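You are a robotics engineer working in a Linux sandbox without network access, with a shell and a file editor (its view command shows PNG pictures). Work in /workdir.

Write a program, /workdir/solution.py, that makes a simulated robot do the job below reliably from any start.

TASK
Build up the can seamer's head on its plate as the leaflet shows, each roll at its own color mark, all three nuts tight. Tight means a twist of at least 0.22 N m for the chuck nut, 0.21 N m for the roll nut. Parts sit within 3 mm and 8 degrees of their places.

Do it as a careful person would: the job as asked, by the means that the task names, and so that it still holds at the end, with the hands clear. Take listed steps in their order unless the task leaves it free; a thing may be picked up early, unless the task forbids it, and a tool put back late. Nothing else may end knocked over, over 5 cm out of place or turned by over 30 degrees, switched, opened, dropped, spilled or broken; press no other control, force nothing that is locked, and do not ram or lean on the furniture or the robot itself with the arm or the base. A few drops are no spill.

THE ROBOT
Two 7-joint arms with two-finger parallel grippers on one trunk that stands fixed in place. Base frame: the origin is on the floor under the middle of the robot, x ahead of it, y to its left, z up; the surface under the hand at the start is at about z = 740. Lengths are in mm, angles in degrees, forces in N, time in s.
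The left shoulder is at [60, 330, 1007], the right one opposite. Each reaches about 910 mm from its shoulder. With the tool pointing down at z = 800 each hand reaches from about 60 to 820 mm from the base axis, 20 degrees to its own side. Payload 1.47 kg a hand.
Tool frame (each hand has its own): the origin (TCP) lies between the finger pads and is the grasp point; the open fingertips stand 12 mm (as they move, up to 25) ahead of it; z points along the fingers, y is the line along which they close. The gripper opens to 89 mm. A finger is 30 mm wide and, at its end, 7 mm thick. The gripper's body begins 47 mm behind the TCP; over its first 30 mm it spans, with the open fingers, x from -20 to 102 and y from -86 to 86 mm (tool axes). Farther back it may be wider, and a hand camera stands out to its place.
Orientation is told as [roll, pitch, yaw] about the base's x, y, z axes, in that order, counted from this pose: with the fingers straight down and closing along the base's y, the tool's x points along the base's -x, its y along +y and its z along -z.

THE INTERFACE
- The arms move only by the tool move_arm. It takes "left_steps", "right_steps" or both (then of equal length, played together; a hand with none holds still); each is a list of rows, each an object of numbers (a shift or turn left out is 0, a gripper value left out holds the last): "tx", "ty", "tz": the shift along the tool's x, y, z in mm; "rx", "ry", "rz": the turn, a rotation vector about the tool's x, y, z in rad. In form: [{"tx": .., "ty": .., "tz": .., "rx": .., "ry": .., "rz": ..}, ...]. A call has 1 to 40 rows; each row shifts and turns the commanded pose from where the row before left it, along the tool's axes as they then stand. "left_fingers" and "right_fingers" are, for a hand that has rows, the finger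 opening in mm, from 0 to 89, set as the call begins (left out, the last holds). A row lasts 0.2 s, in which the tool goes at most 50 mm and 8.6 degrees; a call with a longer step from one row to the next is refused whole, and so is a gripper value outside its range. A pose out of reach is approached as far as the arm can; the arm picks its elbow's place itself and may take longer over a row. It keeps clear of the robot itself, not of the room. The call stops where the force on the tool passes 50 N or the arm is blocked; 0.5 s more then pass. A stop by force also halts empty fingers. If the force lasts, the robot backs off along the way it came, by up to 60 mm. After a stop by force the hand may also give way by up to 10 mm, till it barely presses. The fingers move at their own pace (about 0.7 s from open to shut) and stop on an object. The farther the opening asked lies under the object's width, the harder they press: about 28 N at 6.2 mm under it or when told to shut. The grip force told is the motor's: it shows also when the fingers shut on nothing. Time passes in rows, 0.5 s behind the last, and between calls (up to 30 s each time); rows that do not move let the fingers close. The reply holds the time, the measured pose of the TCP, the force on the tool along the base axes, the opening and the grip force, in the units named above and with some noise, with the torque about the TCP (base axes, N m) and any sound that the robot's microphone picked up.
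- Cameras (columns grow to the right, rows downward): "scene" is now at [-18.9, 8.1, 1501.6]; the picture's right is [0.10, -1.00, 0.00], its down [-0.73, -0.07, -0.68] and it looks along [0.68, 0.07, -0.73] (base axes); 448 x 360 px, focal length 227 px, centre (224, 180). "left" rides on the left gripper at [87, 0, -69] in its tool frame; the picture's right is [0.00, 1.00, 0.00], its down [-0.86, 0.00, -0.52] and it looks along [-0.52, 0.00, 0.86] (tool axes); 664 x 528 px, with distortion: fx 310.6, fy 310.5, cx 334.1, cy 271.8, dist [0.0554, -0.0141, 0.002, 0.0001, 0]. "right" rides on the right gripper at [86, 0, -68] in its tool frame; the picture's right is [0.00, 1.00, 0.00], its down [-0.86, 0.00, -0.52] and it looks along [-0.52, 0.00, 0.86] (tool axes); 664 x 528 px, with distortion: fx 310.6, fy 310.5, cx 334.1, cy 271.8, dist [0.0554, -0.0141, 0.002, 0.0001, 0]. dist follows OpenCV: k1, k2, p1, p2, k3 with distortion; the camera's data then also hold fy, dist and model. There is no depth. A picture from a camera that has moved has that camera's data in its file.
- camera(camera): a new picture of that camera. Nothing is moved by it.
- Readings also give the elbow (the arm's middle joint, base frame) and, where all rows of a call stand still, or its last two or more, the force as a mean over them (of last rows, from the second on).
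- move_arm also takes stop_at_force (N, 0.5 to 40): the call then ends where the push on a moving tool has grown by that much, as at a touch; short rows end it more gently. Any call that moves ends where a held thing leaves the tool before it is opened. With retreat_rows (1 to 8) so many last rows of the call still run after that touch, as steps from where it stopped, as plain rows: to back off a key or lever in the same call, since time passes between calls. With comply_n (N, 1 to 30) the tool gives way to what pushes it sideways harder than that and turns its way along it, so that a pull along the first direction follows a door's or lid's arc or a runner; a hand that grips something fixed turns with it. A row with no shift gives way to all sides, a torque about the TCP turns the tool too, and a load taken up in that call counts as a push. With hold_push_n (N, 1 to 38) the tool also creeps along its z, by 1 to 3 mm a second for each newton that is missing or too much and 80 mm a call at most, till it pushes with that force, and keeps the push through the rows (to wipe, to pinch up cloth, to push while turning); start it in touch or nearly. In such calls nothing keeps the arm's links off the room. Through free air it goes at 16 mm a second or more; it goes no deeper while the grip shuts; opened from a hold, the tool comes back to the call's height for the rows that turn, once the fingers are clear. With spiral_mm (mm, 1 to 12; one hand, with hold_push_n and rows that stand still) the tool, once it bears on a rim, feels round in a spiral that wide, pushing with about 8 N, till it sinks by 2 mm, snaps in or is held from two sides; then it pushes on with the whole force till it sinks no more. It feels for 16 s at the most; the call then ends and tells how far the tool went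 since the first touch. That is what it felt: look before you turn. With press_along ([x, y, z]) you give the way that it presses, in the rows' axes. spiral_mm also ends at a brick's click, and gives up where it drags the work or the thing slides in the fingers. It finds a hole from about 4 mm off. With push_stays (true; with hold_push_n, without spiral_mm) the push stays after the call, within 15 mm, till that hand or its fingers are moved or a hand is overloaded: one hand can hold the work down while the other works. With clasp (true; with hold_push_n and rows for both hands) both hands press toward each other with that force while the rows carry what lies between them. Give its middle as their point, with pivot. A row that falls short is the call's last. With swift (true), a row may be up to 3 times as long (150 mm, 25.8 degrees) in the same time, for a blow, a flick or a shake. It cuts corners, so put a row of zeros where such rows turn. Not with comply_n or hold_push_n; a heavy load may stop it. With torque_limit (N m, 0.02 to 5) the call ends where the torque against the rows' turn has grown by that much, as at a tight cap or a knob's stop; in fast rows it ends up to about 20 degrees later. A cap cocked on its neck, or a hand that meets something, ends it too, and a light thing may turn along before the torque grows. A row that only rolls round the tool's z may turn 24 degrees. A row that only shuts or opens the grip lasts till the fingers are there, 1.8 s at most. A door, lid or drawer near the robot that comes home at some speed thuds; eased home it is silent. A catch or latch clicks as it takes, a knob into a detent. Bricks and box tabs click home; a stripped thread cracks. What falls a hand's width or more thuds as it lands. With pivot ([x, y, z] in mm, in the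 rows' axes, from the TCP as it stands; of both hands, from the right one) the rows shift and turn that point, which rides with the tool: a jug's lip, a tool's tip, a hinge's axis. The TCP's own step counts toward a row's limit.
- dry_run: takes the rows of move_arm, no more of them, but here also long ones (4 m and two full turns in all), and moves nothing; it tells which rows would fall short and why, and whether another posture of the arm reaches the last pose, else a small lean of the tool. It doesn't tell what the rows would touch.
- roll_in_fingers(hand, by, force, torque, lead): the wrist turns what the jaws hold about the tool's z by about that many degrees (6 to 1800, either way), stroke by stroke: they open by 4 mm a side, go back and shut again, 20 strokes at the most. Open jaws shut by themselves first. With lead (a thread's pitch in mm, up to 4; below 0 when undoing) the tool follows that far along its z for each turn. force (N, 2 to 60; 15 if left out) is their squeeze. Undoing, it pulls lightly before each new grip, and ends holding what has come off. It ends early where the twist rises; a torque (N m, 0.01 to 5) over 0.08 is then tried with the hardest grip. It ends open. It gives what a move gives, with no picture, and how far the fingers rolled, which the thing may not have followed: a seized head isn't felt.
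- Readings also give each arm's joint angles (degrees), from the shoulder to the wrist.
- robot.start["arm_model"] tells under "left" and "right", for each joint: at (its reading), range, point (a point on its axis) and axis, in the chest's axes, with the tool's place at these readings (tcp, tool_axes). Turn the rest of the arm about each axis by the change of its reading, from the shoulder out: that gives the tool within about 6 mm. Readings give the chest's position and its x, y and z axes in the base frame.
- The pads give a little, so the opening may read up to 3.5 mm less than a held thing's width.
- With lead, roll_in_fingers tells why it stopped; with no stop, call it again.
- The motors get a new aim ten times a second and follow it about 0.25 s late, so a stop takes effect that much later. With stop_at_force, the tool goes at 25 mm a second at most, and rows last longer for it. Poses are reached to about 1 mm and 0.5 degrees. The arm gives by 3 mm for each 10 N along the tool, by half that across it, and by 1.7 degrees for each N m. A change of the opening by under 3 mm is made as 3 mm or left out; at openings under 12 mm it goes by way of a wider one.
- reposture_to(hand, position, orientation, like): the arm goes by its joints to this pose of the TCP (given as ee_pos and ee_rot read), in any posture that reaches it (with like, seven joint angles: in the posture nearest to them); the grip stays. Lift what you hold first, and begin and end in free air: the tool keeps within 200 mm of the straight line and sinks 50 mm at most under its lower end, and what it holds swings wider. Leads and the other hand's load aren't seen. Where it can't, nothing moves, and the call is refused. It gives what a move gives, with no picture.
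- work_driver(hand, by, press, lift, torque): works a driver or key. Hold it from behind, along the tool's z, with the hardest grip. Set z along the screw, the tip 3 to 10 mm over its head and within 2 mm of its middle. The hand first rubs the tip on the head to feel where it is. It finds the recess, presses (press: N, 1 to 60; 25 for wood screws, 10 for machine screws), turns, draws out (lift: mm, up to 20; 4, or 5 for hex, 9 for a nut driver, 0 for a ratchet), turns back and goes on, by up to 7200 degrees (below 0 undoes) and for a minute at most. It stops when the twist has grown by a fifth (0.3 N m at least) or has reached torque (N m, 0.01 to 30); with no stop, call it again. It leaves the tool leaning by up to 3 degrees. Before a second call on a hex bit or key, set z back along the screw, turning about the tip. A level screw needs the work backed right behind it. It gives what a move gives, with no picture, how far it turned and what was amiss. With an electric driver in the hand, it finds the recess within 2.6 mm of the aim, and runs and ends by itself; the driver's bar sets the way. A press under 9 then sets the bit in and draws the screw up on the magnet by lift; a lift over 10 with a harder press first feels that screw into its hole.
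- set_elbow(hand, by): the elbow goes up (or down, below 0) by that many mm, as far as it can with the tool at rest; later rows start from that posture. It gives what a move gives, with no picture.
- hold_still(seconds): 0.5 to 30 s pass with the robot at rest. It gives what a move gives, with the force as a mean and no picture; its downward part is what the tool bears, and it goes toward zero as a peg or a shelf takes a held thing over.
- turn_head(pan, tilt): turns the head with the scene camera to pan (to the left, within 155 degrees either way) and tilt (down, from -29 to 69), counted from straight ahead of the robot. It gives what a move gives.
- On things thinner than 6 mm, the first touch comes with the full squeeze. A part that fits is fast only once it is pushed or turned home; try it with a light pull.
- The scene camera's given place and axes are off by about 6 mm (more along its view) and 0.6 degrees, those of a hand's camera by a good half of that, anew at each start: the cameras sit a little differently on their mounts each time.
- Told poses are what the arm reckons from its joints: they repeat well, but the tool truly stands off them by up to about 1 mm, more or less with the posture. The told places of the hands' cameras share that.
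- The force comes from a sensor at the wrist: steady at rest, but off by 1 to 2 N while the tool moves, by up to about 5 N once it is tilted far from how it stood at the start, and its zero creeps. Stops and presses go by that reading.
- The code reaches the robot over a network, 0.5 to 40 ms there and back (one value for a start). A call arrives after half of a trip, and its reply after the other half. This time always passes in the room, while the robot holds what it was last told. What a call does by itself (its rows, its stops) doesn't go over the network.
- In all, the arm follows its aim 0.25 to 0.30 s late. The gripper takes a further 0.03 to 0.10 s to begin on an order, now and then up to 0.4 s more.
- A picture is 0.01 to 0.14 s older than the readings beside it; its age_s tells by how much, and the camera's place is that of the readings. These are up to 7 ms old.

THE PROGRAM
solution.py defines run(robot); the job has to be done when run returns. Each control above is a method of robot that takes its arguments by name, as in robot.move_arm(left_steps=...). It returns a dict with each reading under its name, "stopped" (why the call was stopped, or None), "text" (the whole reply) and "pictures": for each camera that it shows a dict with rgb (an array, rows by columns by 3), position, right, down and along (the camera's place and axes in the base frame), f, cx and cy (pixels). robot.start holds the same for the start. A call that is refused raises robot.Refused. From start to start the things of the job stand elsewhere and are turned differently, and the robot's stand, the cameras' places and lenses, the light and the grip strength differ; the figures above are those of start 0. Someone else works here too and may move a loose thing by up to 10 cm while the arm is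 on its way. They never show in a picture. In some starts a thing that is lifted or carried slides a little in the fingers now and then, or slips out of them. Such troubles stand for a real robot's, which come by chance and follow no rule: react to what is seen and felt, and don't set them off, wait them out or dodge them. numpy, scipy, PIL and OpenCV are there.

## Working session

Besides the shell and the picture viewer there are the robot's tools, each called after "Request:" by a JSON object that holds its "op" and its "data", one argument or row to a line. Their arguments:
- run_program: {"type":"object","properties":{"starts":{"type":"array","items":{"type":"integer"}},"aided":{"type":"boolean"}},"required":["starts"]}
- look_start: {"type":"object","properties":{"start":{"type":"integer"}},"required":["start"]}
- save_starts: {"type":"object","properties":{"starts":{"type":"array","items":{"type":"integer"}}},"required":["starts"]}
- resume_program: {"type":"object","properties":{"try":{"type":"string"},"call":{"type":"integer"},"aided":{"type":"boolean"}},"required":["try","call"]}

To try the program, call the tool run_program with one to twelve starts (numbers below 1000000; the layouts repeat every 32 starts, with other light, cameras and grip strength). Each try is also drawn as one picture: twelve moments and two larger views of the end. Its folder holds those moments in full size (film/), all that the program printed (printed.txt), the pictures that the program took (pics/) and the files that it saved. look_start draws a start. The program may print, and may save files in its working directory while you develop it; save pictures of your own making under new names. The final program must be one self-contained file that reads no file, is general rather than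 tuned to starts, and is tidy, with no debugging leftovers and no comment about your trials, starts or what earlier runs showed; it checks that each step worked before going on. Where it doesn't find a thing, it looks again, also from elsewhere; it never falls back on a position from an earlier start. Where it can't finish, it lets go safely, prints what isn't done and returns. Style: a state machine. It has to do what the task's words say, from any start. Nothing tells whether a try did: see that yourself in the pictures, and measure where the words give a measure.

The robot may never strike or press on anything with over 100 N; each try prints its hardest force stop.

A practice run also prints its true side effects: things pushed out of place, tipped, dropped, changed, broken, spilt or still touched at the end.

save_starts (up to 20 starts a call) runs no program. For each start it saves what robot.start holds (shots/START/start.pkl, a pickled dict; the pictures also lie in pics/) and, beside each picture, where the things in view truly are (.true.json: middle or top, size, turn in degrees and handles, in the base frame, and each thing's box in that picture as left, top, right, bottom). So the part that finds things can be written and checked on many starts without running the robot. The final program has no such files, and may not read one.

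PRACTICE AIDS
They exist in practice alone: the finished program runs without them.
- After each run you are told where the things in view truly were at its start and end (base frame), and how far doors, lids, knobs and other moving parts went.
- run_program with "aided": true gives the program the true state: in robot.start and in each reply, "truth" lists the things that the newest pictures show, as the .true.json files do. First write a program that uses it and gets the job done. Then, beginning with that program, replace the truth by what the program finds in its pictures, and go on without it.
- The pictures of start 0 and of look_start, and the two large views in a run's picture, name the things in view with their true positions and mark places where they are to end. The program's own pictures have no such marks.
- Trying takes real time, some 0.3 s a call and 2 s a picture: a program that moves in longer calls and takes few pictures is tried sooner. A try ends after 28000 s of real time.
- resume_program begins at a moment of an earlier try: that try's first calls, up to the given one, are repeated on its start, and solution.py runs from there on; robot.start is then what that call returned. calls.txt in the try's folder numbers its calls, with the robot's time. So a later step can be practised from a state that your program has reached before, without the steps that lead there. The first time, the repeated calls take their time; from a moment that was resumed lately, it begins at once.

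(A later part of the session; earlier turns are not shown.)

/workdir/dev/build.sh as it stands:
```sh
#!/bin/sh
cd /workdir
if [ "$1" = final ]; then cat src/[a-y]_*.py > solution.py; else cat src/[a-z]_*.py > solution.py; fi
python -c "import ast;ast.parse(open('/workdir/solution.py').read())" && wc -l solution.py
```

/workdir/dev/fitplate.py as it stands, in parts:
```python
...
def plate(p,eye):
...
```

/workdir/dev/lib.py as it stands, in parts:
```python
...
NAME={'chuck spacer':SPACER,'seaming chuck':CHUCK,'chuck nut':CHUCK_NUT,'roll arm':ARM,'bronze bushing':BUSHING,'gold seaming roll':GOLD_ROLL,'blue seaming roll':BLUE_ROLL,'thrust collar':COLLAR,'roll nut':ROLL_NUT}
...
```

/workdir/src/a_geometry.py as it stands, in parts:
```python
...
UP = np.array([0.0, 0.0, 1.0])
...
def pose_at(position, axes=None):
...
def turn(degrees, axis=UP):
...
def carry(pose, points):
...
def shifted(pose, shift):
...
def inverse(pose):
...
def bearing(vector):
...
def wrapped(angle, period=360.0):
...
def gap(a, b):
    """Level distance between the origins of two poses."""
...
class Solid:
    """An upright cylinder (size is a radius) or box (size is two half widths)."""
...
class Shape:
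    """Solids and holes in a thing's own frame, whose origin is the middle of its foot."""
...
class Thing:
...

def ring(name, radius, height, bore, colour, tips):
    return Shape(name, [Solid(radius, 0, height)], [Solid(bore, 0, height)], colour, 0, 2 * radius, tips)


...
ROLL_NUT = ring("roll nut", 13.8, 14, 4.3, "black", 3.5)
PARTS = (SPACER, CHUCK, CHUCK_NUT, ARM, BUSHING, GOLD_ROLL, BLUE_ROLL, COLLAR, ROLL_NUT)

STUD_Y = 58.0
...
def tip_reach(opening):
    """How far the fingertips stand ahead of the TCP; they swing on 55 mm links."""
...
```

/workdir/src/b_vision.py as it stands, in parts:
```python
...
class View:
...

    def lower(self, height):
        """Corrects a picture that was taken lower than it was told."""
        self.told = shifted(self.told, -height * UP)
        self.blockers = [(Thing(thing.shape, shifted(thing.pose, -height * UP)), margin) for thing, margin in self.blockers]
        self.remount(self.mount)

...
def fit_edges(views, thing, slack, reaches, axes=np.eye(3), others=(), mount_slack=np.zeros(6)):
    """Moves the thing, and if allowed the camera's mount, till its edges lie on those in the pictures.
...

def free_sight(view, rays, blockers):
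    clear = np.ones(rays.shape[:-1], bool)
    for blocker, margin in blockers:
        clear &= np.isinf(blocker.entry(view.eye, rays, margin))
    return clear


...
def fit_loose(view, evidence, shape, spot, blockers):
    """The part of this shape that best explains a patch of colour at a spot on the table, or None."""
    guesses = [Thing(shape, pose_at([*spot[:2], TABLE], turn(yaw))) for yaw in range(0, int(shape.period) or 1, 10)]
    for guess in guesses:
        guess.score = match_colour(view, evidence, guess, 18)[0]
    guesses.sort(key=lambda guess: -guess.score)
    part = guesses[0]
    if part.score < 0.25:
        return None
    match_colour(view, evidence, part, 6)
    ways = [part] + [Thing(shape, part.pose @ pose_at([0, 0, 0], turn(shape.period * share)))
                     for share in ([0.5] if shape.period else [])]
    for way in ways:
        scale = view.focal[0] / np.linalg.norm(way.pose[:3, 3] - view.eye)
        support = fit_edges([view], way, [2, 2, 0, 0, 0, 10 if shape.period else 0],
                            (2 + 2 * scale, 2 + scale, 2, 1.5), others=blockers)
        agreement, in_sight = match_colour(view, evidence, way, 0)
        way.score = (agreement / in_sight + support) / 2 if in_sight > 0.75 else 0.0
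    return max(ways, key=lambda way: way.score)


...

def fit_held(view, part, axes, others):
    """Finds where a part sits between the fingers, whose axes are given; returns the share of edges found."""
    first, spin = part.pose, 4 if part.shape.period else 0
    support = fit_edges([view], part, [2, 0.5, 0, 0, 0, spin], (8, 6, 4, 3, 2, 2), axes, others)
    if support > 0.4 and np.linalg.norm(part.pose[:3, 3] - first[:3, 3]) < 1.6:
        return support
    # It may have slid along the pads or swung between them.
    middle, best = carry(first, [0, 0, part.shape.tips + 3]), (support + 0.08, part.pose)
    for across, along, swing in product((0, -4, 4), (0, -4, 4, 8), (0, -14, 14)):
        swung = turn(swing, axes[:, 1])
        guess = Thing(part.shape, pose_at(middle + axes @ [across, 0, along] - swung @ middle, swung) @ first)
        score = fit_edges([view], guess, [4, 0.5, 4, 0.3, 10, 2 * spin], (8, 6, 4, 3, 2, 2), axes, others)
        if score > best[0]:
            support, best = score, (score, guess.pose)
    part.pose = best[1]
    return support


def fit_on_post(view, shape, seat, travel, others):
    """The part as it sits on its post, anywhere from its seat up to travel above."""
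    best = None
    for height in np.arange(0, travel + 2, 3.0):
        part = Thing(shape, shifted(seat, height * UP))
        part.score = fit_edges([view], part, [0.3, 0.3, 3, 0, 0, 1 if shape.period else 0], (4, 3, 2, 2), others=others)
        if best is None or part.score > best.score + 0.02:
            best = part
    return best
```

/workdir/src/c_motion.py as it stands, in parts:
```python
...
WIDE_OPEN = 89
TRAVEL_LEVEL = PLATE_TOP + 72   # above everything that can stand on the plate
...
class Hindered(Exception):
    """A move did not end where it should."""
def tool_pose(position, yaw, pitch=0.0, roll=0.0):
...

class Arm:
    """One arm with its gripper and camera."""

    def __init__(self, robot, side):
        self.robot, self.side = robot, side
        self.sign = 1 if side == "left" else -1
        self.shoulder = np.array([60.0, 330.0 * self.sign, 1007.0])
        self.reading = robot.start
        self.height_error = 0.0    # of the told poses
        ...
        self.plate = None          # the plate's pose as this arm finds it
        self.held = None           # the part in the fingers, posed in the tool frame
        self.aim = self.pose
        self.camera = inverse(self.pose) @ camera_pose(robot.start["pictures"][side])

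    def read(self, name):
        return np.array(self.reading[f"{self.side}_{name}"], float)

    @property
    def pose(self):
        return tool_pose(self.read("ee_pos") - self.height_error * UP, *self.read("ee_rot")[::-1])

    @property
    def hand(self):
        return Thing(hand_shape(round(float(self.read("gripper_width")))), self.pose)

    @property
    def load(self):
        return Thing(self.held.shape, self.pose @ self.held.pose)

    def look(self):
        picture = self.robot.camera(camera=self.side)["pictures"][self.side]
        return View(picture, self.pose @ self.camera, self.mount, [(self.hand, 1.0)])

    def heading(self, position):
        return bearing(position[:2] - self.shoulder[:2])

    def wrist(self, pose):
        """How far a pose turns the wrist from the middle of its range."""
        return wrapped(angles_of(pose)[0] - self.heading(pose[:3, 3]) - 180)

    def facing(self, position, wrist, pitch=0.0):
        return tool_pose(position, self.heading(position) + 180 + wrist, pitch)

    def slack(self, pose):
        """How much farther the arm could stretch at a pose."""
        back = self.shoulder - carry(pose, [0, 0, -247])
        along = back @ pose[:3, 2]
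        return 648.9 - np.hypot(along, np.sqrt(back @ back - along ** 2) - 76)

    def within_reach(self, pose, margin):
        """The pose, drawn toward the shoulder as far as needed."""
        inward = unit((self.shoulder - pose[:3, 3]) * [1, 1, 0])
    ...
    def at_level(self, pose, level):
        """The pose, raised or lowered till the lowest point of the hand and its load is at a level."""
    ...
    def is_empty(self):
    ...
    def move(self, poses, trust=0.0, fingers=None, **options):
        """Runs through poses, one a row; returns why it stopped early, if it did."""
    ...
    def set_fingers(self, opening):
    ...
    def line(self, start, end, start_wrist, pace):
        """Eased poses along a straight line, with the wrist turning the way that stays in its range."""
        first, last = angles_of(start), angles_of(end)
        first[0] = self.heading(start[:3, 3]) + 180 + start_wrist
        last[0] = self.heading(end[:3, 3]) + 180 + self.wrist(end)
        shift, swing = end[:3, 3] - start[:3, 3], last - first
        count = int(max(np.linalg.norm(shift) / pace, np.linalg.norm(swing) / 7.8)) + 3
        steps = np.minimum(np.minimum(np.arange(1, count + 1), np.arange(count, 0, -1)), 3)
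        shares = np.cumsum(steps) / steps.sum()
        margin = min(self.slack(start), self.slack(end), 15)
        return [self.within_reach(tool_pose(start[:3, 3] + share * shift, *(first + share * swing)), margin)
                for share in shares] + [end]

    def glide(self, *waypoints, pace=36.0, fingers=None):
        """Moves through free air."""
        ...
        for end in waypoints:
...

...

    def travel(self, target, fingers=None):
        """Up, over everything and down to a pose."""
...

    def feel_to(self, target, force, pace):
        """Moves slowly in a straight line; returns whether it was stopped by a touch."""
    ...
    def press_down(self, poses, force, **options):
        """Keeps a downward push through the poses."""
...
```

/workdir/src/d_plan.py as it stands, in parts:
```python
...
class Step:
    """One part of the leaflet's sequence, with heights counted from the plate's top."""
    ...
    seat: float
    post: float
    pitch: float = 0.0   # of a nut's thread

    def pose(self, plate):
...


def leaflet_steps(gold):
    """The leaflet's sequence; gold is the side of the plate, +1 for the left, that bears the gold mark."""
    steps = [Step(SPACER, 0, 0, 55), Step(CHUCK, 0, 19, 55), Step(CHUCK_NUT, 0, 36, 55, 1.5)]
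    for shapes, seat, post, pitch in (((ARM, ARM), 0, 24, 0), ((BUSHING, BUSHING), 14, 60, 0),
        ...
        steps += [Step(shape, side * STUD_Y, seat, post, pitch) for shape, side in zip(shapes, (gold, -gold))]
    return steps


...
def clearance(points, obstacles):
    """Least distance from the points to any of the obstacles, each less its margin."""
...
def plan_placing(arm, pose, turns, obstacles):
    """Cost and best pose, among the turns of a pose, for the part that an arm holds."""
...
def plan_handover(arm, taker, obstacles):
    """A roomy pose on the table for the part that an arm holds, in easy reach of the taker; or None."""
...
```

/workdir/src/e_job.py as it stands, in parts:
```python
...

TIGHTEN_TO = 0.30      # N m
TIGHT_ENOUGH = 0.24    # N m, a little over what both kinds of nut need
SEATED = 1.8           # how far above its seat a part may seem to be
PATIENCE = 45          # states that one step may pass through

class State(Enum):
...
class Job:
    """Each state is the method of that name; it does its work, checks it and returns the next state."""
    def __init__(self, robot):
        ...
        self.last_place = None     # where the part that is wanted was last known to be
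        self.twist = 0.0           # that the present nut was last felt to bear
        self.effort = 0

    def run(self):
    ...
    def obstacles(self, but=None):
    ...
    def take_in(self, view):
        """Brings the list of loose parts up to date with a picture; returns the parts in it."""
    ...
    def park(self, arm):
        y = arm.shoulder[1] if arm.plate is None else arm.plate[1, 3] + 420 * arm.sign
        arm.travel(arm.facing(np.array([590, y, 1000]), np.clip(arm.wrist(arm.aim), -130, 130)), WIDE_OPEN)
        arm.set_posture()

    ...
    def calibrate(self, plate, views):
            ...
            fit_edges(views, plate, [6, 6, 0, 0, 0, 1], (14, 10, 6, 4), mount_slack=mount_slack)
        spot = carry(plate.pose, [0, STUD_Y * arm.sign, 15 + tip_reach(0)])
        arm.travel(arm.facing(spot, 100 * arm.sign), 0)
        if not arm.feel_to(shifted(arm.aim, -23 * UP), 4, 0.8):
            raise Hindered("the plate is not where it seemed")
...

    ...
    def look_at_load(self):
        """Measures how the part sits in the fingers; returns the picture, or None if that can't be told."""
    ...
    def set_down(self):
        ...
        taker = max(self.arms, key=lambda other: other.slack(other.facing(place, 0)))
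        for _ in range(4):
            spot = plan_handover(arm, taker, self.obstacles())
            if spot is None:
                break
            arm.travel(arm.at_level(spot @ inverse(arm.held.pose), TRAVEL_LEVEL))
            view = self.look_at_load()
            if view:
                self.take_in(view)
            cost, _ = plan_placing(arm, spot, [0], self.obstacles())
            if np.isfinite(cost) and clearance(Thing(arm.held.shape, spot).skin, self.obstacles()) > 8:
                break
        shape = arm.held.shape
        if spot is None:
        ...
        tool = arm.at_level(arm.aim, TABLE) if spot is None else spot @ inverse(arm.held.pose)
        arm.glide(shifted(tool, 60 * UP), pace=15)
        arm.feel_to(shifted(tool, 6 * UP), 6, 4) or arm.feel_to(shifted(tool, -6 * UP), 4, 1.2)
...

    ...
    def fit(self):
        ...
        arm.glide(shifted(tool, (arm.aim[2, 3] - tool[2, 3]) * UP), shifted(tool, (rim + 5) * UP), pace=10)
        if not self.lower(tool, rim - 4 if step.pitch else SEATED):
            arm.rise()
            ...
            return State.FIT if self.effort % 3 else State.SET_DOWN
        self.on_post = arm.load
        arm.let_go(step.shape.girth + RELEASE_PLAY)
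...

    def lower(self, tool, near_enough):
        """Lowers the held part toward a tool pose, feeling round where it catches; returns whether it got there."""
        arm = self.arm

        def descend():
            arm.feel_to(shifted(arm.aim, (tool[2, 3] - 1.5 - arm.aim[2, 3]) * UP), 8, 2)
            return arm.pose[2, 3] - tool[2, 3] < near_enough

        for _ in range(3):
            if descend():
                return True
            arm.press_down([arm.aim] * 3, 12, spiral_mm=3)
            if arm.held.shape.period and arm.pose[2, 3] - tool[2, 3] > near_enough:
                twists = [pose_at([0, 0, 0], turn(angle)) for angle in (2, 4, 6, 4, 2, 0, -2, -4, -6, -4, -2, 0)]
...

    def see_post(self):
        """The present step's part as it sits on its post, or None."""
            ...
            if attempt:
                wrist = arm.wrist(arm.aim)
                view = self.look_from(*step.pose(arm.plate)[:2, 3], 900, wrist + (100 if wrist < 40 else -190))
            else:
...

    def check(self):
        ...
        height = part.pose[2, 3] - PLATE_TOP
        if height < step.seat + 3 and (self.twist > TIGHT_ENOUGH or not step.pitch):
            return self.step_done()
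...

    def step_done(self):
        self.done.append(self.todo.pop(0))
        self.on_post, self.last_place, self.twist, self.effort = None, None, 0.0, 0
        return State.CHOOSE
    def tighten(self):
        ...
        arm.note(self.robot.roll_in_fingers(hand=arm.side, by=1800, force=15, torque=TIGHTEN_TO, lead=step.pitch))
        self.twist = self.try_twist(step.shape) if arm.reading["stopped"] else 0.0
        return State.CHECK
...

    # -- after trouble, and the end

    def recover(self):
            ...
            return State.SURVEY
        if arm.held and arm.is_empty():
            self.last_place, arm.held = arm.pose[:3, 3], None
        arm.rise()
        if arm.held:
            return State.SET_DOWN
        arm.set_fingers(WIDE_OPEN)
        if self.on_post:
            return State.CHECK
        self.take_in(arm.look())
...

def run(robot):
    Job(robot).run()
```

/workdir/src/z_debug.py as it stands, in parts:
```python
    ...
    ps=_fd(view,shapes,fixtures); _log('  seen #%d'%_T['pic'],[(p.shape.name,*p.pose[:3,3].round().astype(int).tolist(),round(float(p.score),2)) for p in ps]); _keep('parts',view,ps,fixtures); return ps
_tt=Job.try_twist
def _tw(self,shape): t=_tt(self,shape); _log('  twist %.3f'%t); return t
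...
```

```bash
cd /workdir; cp -r src /tmp/src_v1; python - <<'E'
import re
def sub(f,a,b,n=1):
    s=open(f).read(); assert s.count(a)>=1,(f,a); open(f,'w').write(s.replace(a,b) if n==0 else s.replace(a,b,n))
def between(f,a,b,new):
    s=open(f).read(); i=s.index(a); j=s.index(b,i); open(f,'w').write(s[:i]+new+s[j:])
G='src/a_geometry.py'; V='src/b_vision.py'; M='src/c_motion.py'; P='src/d_plan.py'; J='src/e_job.py'; Z='src/z_debug.py'
between(G,'def ring(','PARTS = (','''def ring(name, radius, height, bore, colour, tips, groove=0.0):
    walls = [Solid(radius, 0, height, rounding=0.9)]
    if groove:
        walls = [Solid(radius - depth, third * height / 3, (third + 1) * height / 3)
                 for third, depth in enumerate((0, groove, 0))]
    return Shape(name, walls, [Solid(bore, 0, height, rounding=0.4)], colour, 0, 2 * radius, tips)


SPACER = ring("chuck spacer", 18, 19.5, 12.4, "black", 3)
CHUCK = Shape("seaming chuck", [Solid(26, 0, 8.5, rounding=0.1), Solid(24, 8.5, 16.7, rounding=1.5)],
              [Solid((8.5, 8.5), 0, 16.7, rounding=0)], "pale", 90, 52, 1.5)
CHUCK_NUT = ring("chuck nut", 16.8, 16.1, 6, "red", 4)
ARM = Shape("roll arm", [Solid((50.5, 15.3), 0, 13.7), Solid(5, 13.7, 43), Solid(4, 43, 60, chamfer=1)],
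            [Solid(7.3, 0, 13.7, x=-36), Solid(4.3, 0, 13.7, x=36)], "pale", 360, 10, 17)
BUSHING = Shape("bushing", [Solid(13.4, 0, 4.5, rounding=0.65), Solid(9, 4.5, 23, chamfer=1.2)],
                [Solid(5.2, 0, 23, rounding=1.2)], "bronze", 0, 18, 7)
GOLD_ROLL = ring("gold roll", 22.4, 17.9, 9.3, "gold", 8, groove=3)
BLUE_ROLL = ring("blue roll", 22.4, 17.9, 9.3, "blue", 8, groove=3)
COLLAR = ring("thrust collar", 13.5, 8.2, 5.5, "pale", 1.5)
ROLL_NUT = ring("roll nut", 13.8, 13.9, 4.3, "black", 3.5)
''')
between(V,'def fit_held(','def fit_on_post(','''def fit_held(view, part, axes, others):
    """Finds where a part sits between the fingers, whose axes are given; returns the share of edges found."""
    first, spin = part.pose, 4 if part.shape.period else 0
    middle = carry(first, [0, 0, part.shape.tips + 3])

    def guess(slack, across=0, along=0, swing=0):
        swung = turn(swing, axes[:, 1])
        twin = Thing(part.shape, pose_at(middle + axes @ [across, 0, along] - swung @ middle, swung) @ first)
        twin.score = fit_edges([view], twin, slack, (8, 6, 4, 3, 2, 2), axes, others)
        return twin

    best = guess([2, 0.5, 0, 0, 0, spin])
    if best.score < 0.4 or gap(best.pose, first) > 1.6:
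        # It may have slid down the pads, or along them in any way and swung between them.
        slid = surest(guess([0.6, 0.5, 4, 0, 0, spin], 0, along) for along in (-4, 0, 4, 8))
        swung = surest(guess([4, 0.5, 4, 0.3, 10, 2 * spin], *start)
                       for start in product((0, -4, 4), (0, -4, 4, 8), (0, -14, 14)))
        best = slid if slid.score > best.score - 0.02 else best
        best = swung if swung.score > best.score + 0.1 else best
    part.pose = best.pose
    return best.score


''')
sub(V,'def free_sight(','''def surest(things):
    return max(things, key=lambda thing: thing.score)


def free_sight(''')
sub(V,'return max(ways, key=lambda way: way.score)','return surest(ways)')
sub(M,'''class Arm:''','''def eased(count):
    """Shares of a way, one a row, that start and end gently."""
    steps = np.minimum(np.minimum(np.arange(1, count + 1), np.arange(count, 0, -1)), 3)
    return np.cumsum(steps) / steps.sum()


class Arm:''')
between(M,'        count = int(max(np.linalg.norm(shift) / pace','        margin = min(','''        shares = eased(int(max(np.linalg.norm(shift) / pace, np.linalg.norm(swing) / 7.8)) + 3)
''')
between(M,'    def glide(','    def travel(','''    @property
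    def winding(self):
        """The wrist's present turn, which may be over half a round."""
        joint = self.sign * self.read("joint angles")[6]
        return joint + wrapped(self.wrist(self.aim) - joint)

    def glide(self, *waypoints, pace=36.0, fingers=None):
        """Moves through free air."""
        poses, start, wrist = [], self.aim, self.winding
        for end in waypoints:
            poses += self.line(start, end, wrist, pace)
            start, wrist = end, self.wrist(end)
        stopped = self.move(poses + [start], 0.4, fingers)
        if stopped or np.linalg.norm(self.pose[:3, 3] - start[:3, 3]) > 4 or abs(self.wrist(self.pose) - wrist) > 4:
            self.aim = self.pose
            raise Hindered(stopped or "the arm fell short")

    def rise(self):
        """Straight up to the travel level, if below it."""
        for _ in range(2):
            height = self.at_level(self.pose, TRAVEL_LEVEL)[2, 3] - self.pose[2, 3]
            if height > 3:
                shares = [*eased(int(height / 20) + 3), 1]
                if self.move([shifted(self.aim, share * height * UP) for share in shares], 1.0):
                    raise Hindered("the hand could not rise")

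''')
sub(P,'''    post: float
    pitch: float = 0.0   # of a nut's thread
''','''    ledge: float         # the lowest edge on which it can catch
    post: float
    pitch: float = 0.0   # of a nut's thread
''')
between(P,'    steps = [Step(SPACER','    return steps','''    steps = [Step(SPACER, 0, 0, 17.5, 55), Step(CHUCK, 0, 19, 35.4, 55), Step(CHUCK_NUT, 0, 36, 55, 55, 1.5)]
    for shapes, *measures in (((ARM, ARM), 0, 18.5, 24), ((BUSHING, BUSHING), 14, 43, 60),
                              ((GOLD_ROLL, BLUE_ROLL), 18.5, 37, 60), ((COLLAR, COLLAR), 37, 43, 60),
                              ((ROLL_NUT, ROLL_NUT), 45, 60, 60, 1.25)):
        steps += [Step(shape, side * STUD_Y, *measures) for shape, side in zip(shapes, (gold, -gold))]
''')
between(J,'TIGHTEN_TO = ','PATIENCE','''TIGHTEN_TO = 0.30      # N m, safely over what both kinds of nut need
''')
sub(J,'self.twist = 0.0           # that the present nut was last felt to bear','self.tight = False         # whether the present nut has borne the full twist')
sub(J,'np.clip(arm.wrist(arm.aim), -130, 130)), WIDE_OPEN)','np.clip(arm.winding, -130, 130)), None if arm.held else WIDE_OPEN)')
sub(J,'''        spot = carry(plate.pose, [0, STUD_Y * arm.sign, 15 + tip_reach(0)])
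        arm.travel(arm.facing(spot, 100 * arm.sign), 0)
''','''        corner = carry(plate.pose, [-46, 86 * arm.sign, 15 + tip_reach(0)])
        above = arm.at_level(tool_pose(corner, bearing(plate.pose[:, 0]) + 180), TRAVEL_LEVEL)
        arm.travel(above, 0)
        arm.glide(pose_at(corner, above[:3, :3]), pace=12)
''')
between(J,'        for _ in range(4):\n            spot = plan_handover','        arm.glide(shifted(tool, 60 * UP)','''        for _ in range(4):
            spot = plan_handover(arm, taker, self.obstacles())
            spot = self.grip.part.pose if spot is None else spot
            arm.travel(arm.at_level(spot @ inverse(arm.held.pose), TRAVEL_LEVEL))
            view = self.look_at_load()
            if view:
                self.take_in(view)
            cost, _ = plan_placing(arm, spot, [0], self.obstacles())
            if np.isfinite(cost) and clearance(Thing(arm.held.shape, spot).skin, self.obstacles()) > 8:
                break
        shape, tool = arm.held.shape, spot @ inverse(arm.held.pose)
''')
between(J,'        if not self.lower(tool, rim','        self.on_post = arm.load','''        self.lower(tool, step.ledge - step.seat - 3.5)
        if arm.pose[2, 3] - tool[2, 3] > rim - 3.5:
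            arm.rise()
            self.effort += 2
            return State.FIT if self.effort % 3 else State.SET_DOWN
''')
between(J,'    def lower(self','    def see_post','''    def lower(self, tool, near_enough):
        """Lowers the held part toward a tool pose, feeling round where it catches on the way."""
        arm = self.arm
        for presses_left in (2, 1, 0):
            arm.feel_to(shifted(arm.aim, (tool[2, 3] - 1.5 - arm.aim[2, 3]) * UP), 8, 2)
            if arm.pose[2, 3] - tool[2, 3] < near_enough or not presses_left:
                return
            arm.press_down([arm.aim] * 3, 12, spiral_mm=3)
            if arm.held.shape.period and arm.pose[2, 3] - tool[2, 3] > near_enough:
                twists = [pose_at([0, 0, 0], turn(angle)) for angle in (2, 4, 6, 4, 2, 0, -2, -4, -6, -4, -2, 0)]
                arm.press_down([arm.load.pose @ twist @ inverse(arm.held.pose) for twist in twists], 10, comply_n=3)

''')
sub(J,'wrist = arm.wrist(arm.aim)\n                view','wrist = arm.winding\n                view')
sub(J,'(self.twist > TIGHT_ENOUGH or not step.pitch)','(self.tight or not step.pitch)')
sub(J,'self.twist, self.effort = None, None, 0.0, 0','self.tight, self.effort = None, None, False, 0')
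between(J,'        self.twist = self.try_twist','    # -- after trouble','''        self.tight = bool(arm.reading["stopped"]) and self.bears_twist(step.shape)
        return State.CHECK

    def bears_twist(self, shape):
        """Turns the nut slowly in the hardest grip; returns whether the full twist built up against that."""
        arm = self.arm
        arm.set_fingers(0)
        turned = [arm.aim @ pose_at([0, 0, 0], turn(angle)) for angle in np.arange(1, 21)]
        stopped = arm.move(turned, 1.0, torque_limit=TIGHTEN_TO)
        arm.set_fingers(shape.girth + 12)
        return "torque grew" in (stopped or "")

''')
sub(J,'''        if arm.held and arm.is_empty():
            self.last_place, arm.held = arm.pose[:3, 3], None
        arm.rise()
        if arm.held:
            return State.SET_DOWN
''','''        if arm.held and arm.is_empty():
            self.last_place, arm.held = arm.pose[:3, 3], None
        arm.rise()
        if self.effort > PATIENCE // 3:
            self.park(arm)
        if arm.held:
            return State.SET_DOWN
''')
between(Z,'_tt=Job.try_twist','def run(robot)','')
E
dev/build.sh; cat dev/t20.py; python dev/t20.py 011_start4 011_start5 010_start1 2>&1 | tail -60
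```

```text
1403 solution.py
from lib import *
TN={v.name:k for k,v in NAME.items()}
for run in sys.argv[1:]:
    R,F=load(run); print(run)
    for e in F:
        if e.kind!='held': continue
        fit,p0=e.things; tool=e.blockers[0][0].pose; c=carry(p0.pose,[0,0,p0.shape.height/2]); cf=carry(fit.pose,[0,0,p0.shape.height/2])
        ts=[t for t in e.reply.get('truth') or [] if t['name']==TN[p0.shape.name]]
        if not ts: continue
        t=min(ts,key=lambda t:np.linalg.norm(t['centre']-c)); d=(t['centre']-c)@tool[:3,:3]; df=(t['centre']-cf)@tool[:3,:3]
        dy=wrapped(t['yaw']+90-bearing(fit.pose[:,0]),90) if p0.shape.period else 0; dy0=wrapped(t['yaw']+90-bearing(p0.pose[:,0]),90) if p0.shape.period else 0
        if np.abs(d).max()>1.5 or np.abs(df).max()>1.5 or p0.shape.period or t['tilt']>1: print('  ',e.n,e.side[0],p0.shape.name,'truth-prior',d.round(1),'truth-fit',df.round(1),'tilt',t['tilt'],'yaw %.1f %.1f'%(dy0,dy))
011_start4
   63 l seaming chuck truth-prior [-0.5  0.3 -0.5] truth-fit [-0.   0.4 -0.5] tilt 0 yaw 1.0 0.7
   232 l roll arm truth-prior [-0.3  0.5  4.9] truth-fit [-1.1  0.7  0.9] tilt 0 yaw 0.1 0.4
   247 r roll arm truth-prior [ 0.6 -0.4  0.6] truth-fit [-0.  -0.4  0.6] tilt 0 yaw 0.2 0.1
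011_start5
   62 r seaming chuck truth-prior [-0.4 -0.1 -0.4] truth-fit [-0.1 -0.1 -0.4] tilt 0 yaw -1.0 -3.5
   146 l roll arm truth-prior [0.3 0.1 0.1] truth-fit [0.1 0.3 0.1] tilt 0 yaw -0.2 -0.1
   160 l roll arm truth-prior [-0.1  0.4  0.6] truth-fit [-0.1  0.7  0.6] tilt 0 yaw -0.1 -0.1
010_start1
   49 l chuck spacer truth-prior [ 0.2 -0.4  0.6] truth-fit [-0.6 -0.2  2.3] tilt 0 yaw 0.0 0.0
   64 r seaming chuck truth-prior [ 0.6  0.4 -0.3] truth-fit [ 0.4  0.5 -0.1] tilt 0 yaw -1.0 -0.1
   115 l roll arm truth-prior [ 0.2 -0.3 -0.6] truth-fit [-0.5 -0.2  0.1] tilt 0 yaw -0.1 0.0
   129 l roll arm truth-prior [-0.4 -0.1 -0.2] truth-fit [-0.9  0.1  0.5] tilt 0 yaw -0.3 -0.4
   143 l bushing truth-prior [ 0.4 -0.3  0. ] truth-fit [-1.  -0.3  2. ] tilt 0 yaw 0.0 0.0
   160 r bushing truth-prior [ 0.2  0.5 -0.1] truth-fit [-1.7  0.7  1.9] tilt 0 yaw 0.0 0.0
   219 l blue roll truth-prior [0.5 0.3 1.2] truth-fit [-1.   0.3  2. ] tilt 0 yaw 0.0 0.0
   232 l blue roll truth-prior [ 0.  -0.3  0.3] truth-fit [-1.  -0.2  1.5] tilt 0 yaw 0.0 0.0
   247 l blue roll truth-prior [-1.3 -0.5  2.4] truth-fit [-1.2 -0.5  2.2] tilt 0 yaw 0.0 0.0
   263 l thrust collar truth-prior [ 0.1 -0.   0.5] truth-fit [-3.1 -0.   4.5] tilt 0 yaw 0.0 0.0
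```

```bash
cd /workdir/dev; cat > t22.py <<'E'
from lib import *
TN={v.name:k for k,v in NAME.items()}
sup={}
for run in sys.argv[1:]:
    R,F=load(run); print(run)
    for e in F:
        if e.kind=='post':
            p,seat=e.things; t0=time.time(); q=fit_on_post(view(e),p.shape,seat.pose,12,e.others); sup.setdefault('post '+p.shape.name,[]).append((q.score,q.pose[2,3]-seat.pose[2,3]))
        if e.kind!='held': continue
        _,p0=e.things; tool=e.blockers[0][0].pose; c=carry(p0.pose,[0,0,p0.shape.height/2])
        fit=Thing(p0.shape,p0.pose); t0=time.time(); s=fit_held(view(e),fit,tool[:3,:3],e.others); dt=time.time()-t0; cf=carry(fit.pose,[0,0,p0.shape.height/2])
        ts=[t for t in e.reply.get('truth') or [] if t['name']==TN[p0.shape.name]]
        sup.setdefault(p0.shape.name,[]).append((s,0))
        if not ts: continue
        t=min(ts,key=lambda t:np.linalg.norm(t['centre']-c)); d=(t['centre']-c)@tool[:3,:3]; df=(t['centre']-cf)@tool[:3,:3]
        dy=wrapped(t['yaw']+90-bearing(fit.pose[:,0]),90) if p0.shape.period else 0; dy0=wrapped(t['yaw']+90-bearing(p0.pose[:,0]),90) if p0.shape.period else 0
        if np.abs(d).max()>1.5 or np.abs(df).max()>1.5 or p0.shape is CHUCK or t['tilt']>1 or dt>1: print('  ',e.n,e.side[0],p0.shape.name,'s %.2f dt %.1f'%(s,dt),'truth-prior',d.round(1),'truth-fit',df.round(1),'tilt',t['tilt'],'yaw %.1f %.1f'%(dy0,dy))
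for k,v in sup.items(): v=np.array(v); print(k,len(v),'sup min %.2f med %.2f'%(v[:,0].min(),np.median(v[:,0])),v[:,1].round(1) if 'post' in k and 'nut' not in k else '')
E
python t22.py 010_start1 010_start2 011_start0 011_start3 011_start4 011_start5 011_start7
```

```text
010_start1
   64 r seaming chuck s 0.68 dt 0.0 truth-prior [ 0.6  0.4 -0.3] truth-fit [ 0.7  0.5 -0.3] tilt 0 yaw -1.0 -0.8
   247 l blue roll s 0.49 dt 0.0 truth-prior [-1.3 -0.5  2.4] truth-fit [-1.5 -0.5  2.4] tilt 0 yaw 0.0 0.0
010_start2
   63 l seaming chuck s 0.74 dt 0.0 truth-prior [-0.3  0.9 -0.2] truth-fit [-0.1  0.9 -0.2] tilt 0 yaw 1.1 0.3
011_start0
   64 r seaming chuck s 0.71 dt 0.0 truth-prior [ 0.6  0.4 -0.3] truth-fit [ 1.1  0.4 -0.3] tilt 0 yaw 0.9 0.8
   92 r chuck nut s 0.83 dt 0.0 truth-prior [ 0.3 -0.2  0.1] truth-fit [ 1.  -0.2  0.1] tilt 180 yaw 0.0 0.0
011_start3
   67 l seaming chuck s 0.67 dt 0.0 truth-prior [ 0.  0. -0.] truth-fit [ 0.7 -0.1 -0. ] tilt 0 yaw 1.9 1.1
011_start4
   63 l seaming chuck s 0.69 dt 0.0 truth-prior [-0.5  0.3 -0.5] truth-fit [ 0.   0.4 -0.5] tilt 0 yaw 1.0 0.6
   232 l roll arm s 0.76 dt 1.1 truth-prior [-0.3  0.5  4.9] truth-fit [-0.   0.7  0.3] tilt 0 yaw 0.1 0.4
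011_start5
   62 r seaming chuck s 0.71 dt 0.0 truth-prior [-0.4 -0.1 -0.4] truth-fit [ 0.1 -0.2 -0.4] tilt 0 yaw -1.0 -1.0
011_start7
   64 r seaming chuck s 0.71 dt 0.0 truth-prior [ 0.1  0.3 -0.6] truth-fit [ 0.8  0.4 -0.6] tilt 0 yaw -1.0 -0.3
chuck spacer 7 sup min 0.68 med 0.72 
post chuck spacer 7 sup min 0.69 med 0.75 [ 0.5 -0.5 -0.4  0.2 -0.9 -0.1 -0.8]
seaming chuck 7 sup min 0.67 med 0.71 
post seaming chuck 7 sup min 0.71 med 0.72 [-1.1 -0.6  1.1  0.9 -0.7  0.6  0.7]
chuck nut 7 sup min 0.70 med 0.74 
post chuck nut 58 sup min 0.69 med 0.75 
roll arm 11 sup min 0.63 med 0.75 
post roll arm 11 sup min 0.68 med 0.76 [ 0.3 -0.2  0.2  0.3  0.2  0.3 -0.2  0.3 -0.1 -0.  -0. ]
bushing 11 sup min 0.71 med 0.76 
post bushing 10 sup min 0.67 med 0.77 [-0.9  1.8 -0.5 -0.3  0.9 -0.6 -0.1 -0.4 -0.1 -0.8]
gold roll 6 sup min 0.62 med 0.69 
post gold roll 5 sup min 0.54 med 0.70 [-1.3  0.5  0.1 -0.3 -0.5]
blue roll 7 sup min 0.49 med 0.65 
post blue roll 6 sup min 0.55 med 0.64 [ 2.   0.8 -0.  -0.6 -2.   0.2]
thrust collar 9 sup min 0.63 med 0.68 
post thrust collar 8 sup min 0.56 med 0.72 [-1.2 -0.7 -1.3 -0.1  1.4  0.3 -0.3 -1.1]
roll nut 4 sup min 0.57 med 0.64 
post roll nut 83 sup min 0.61 med 0.72 
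```

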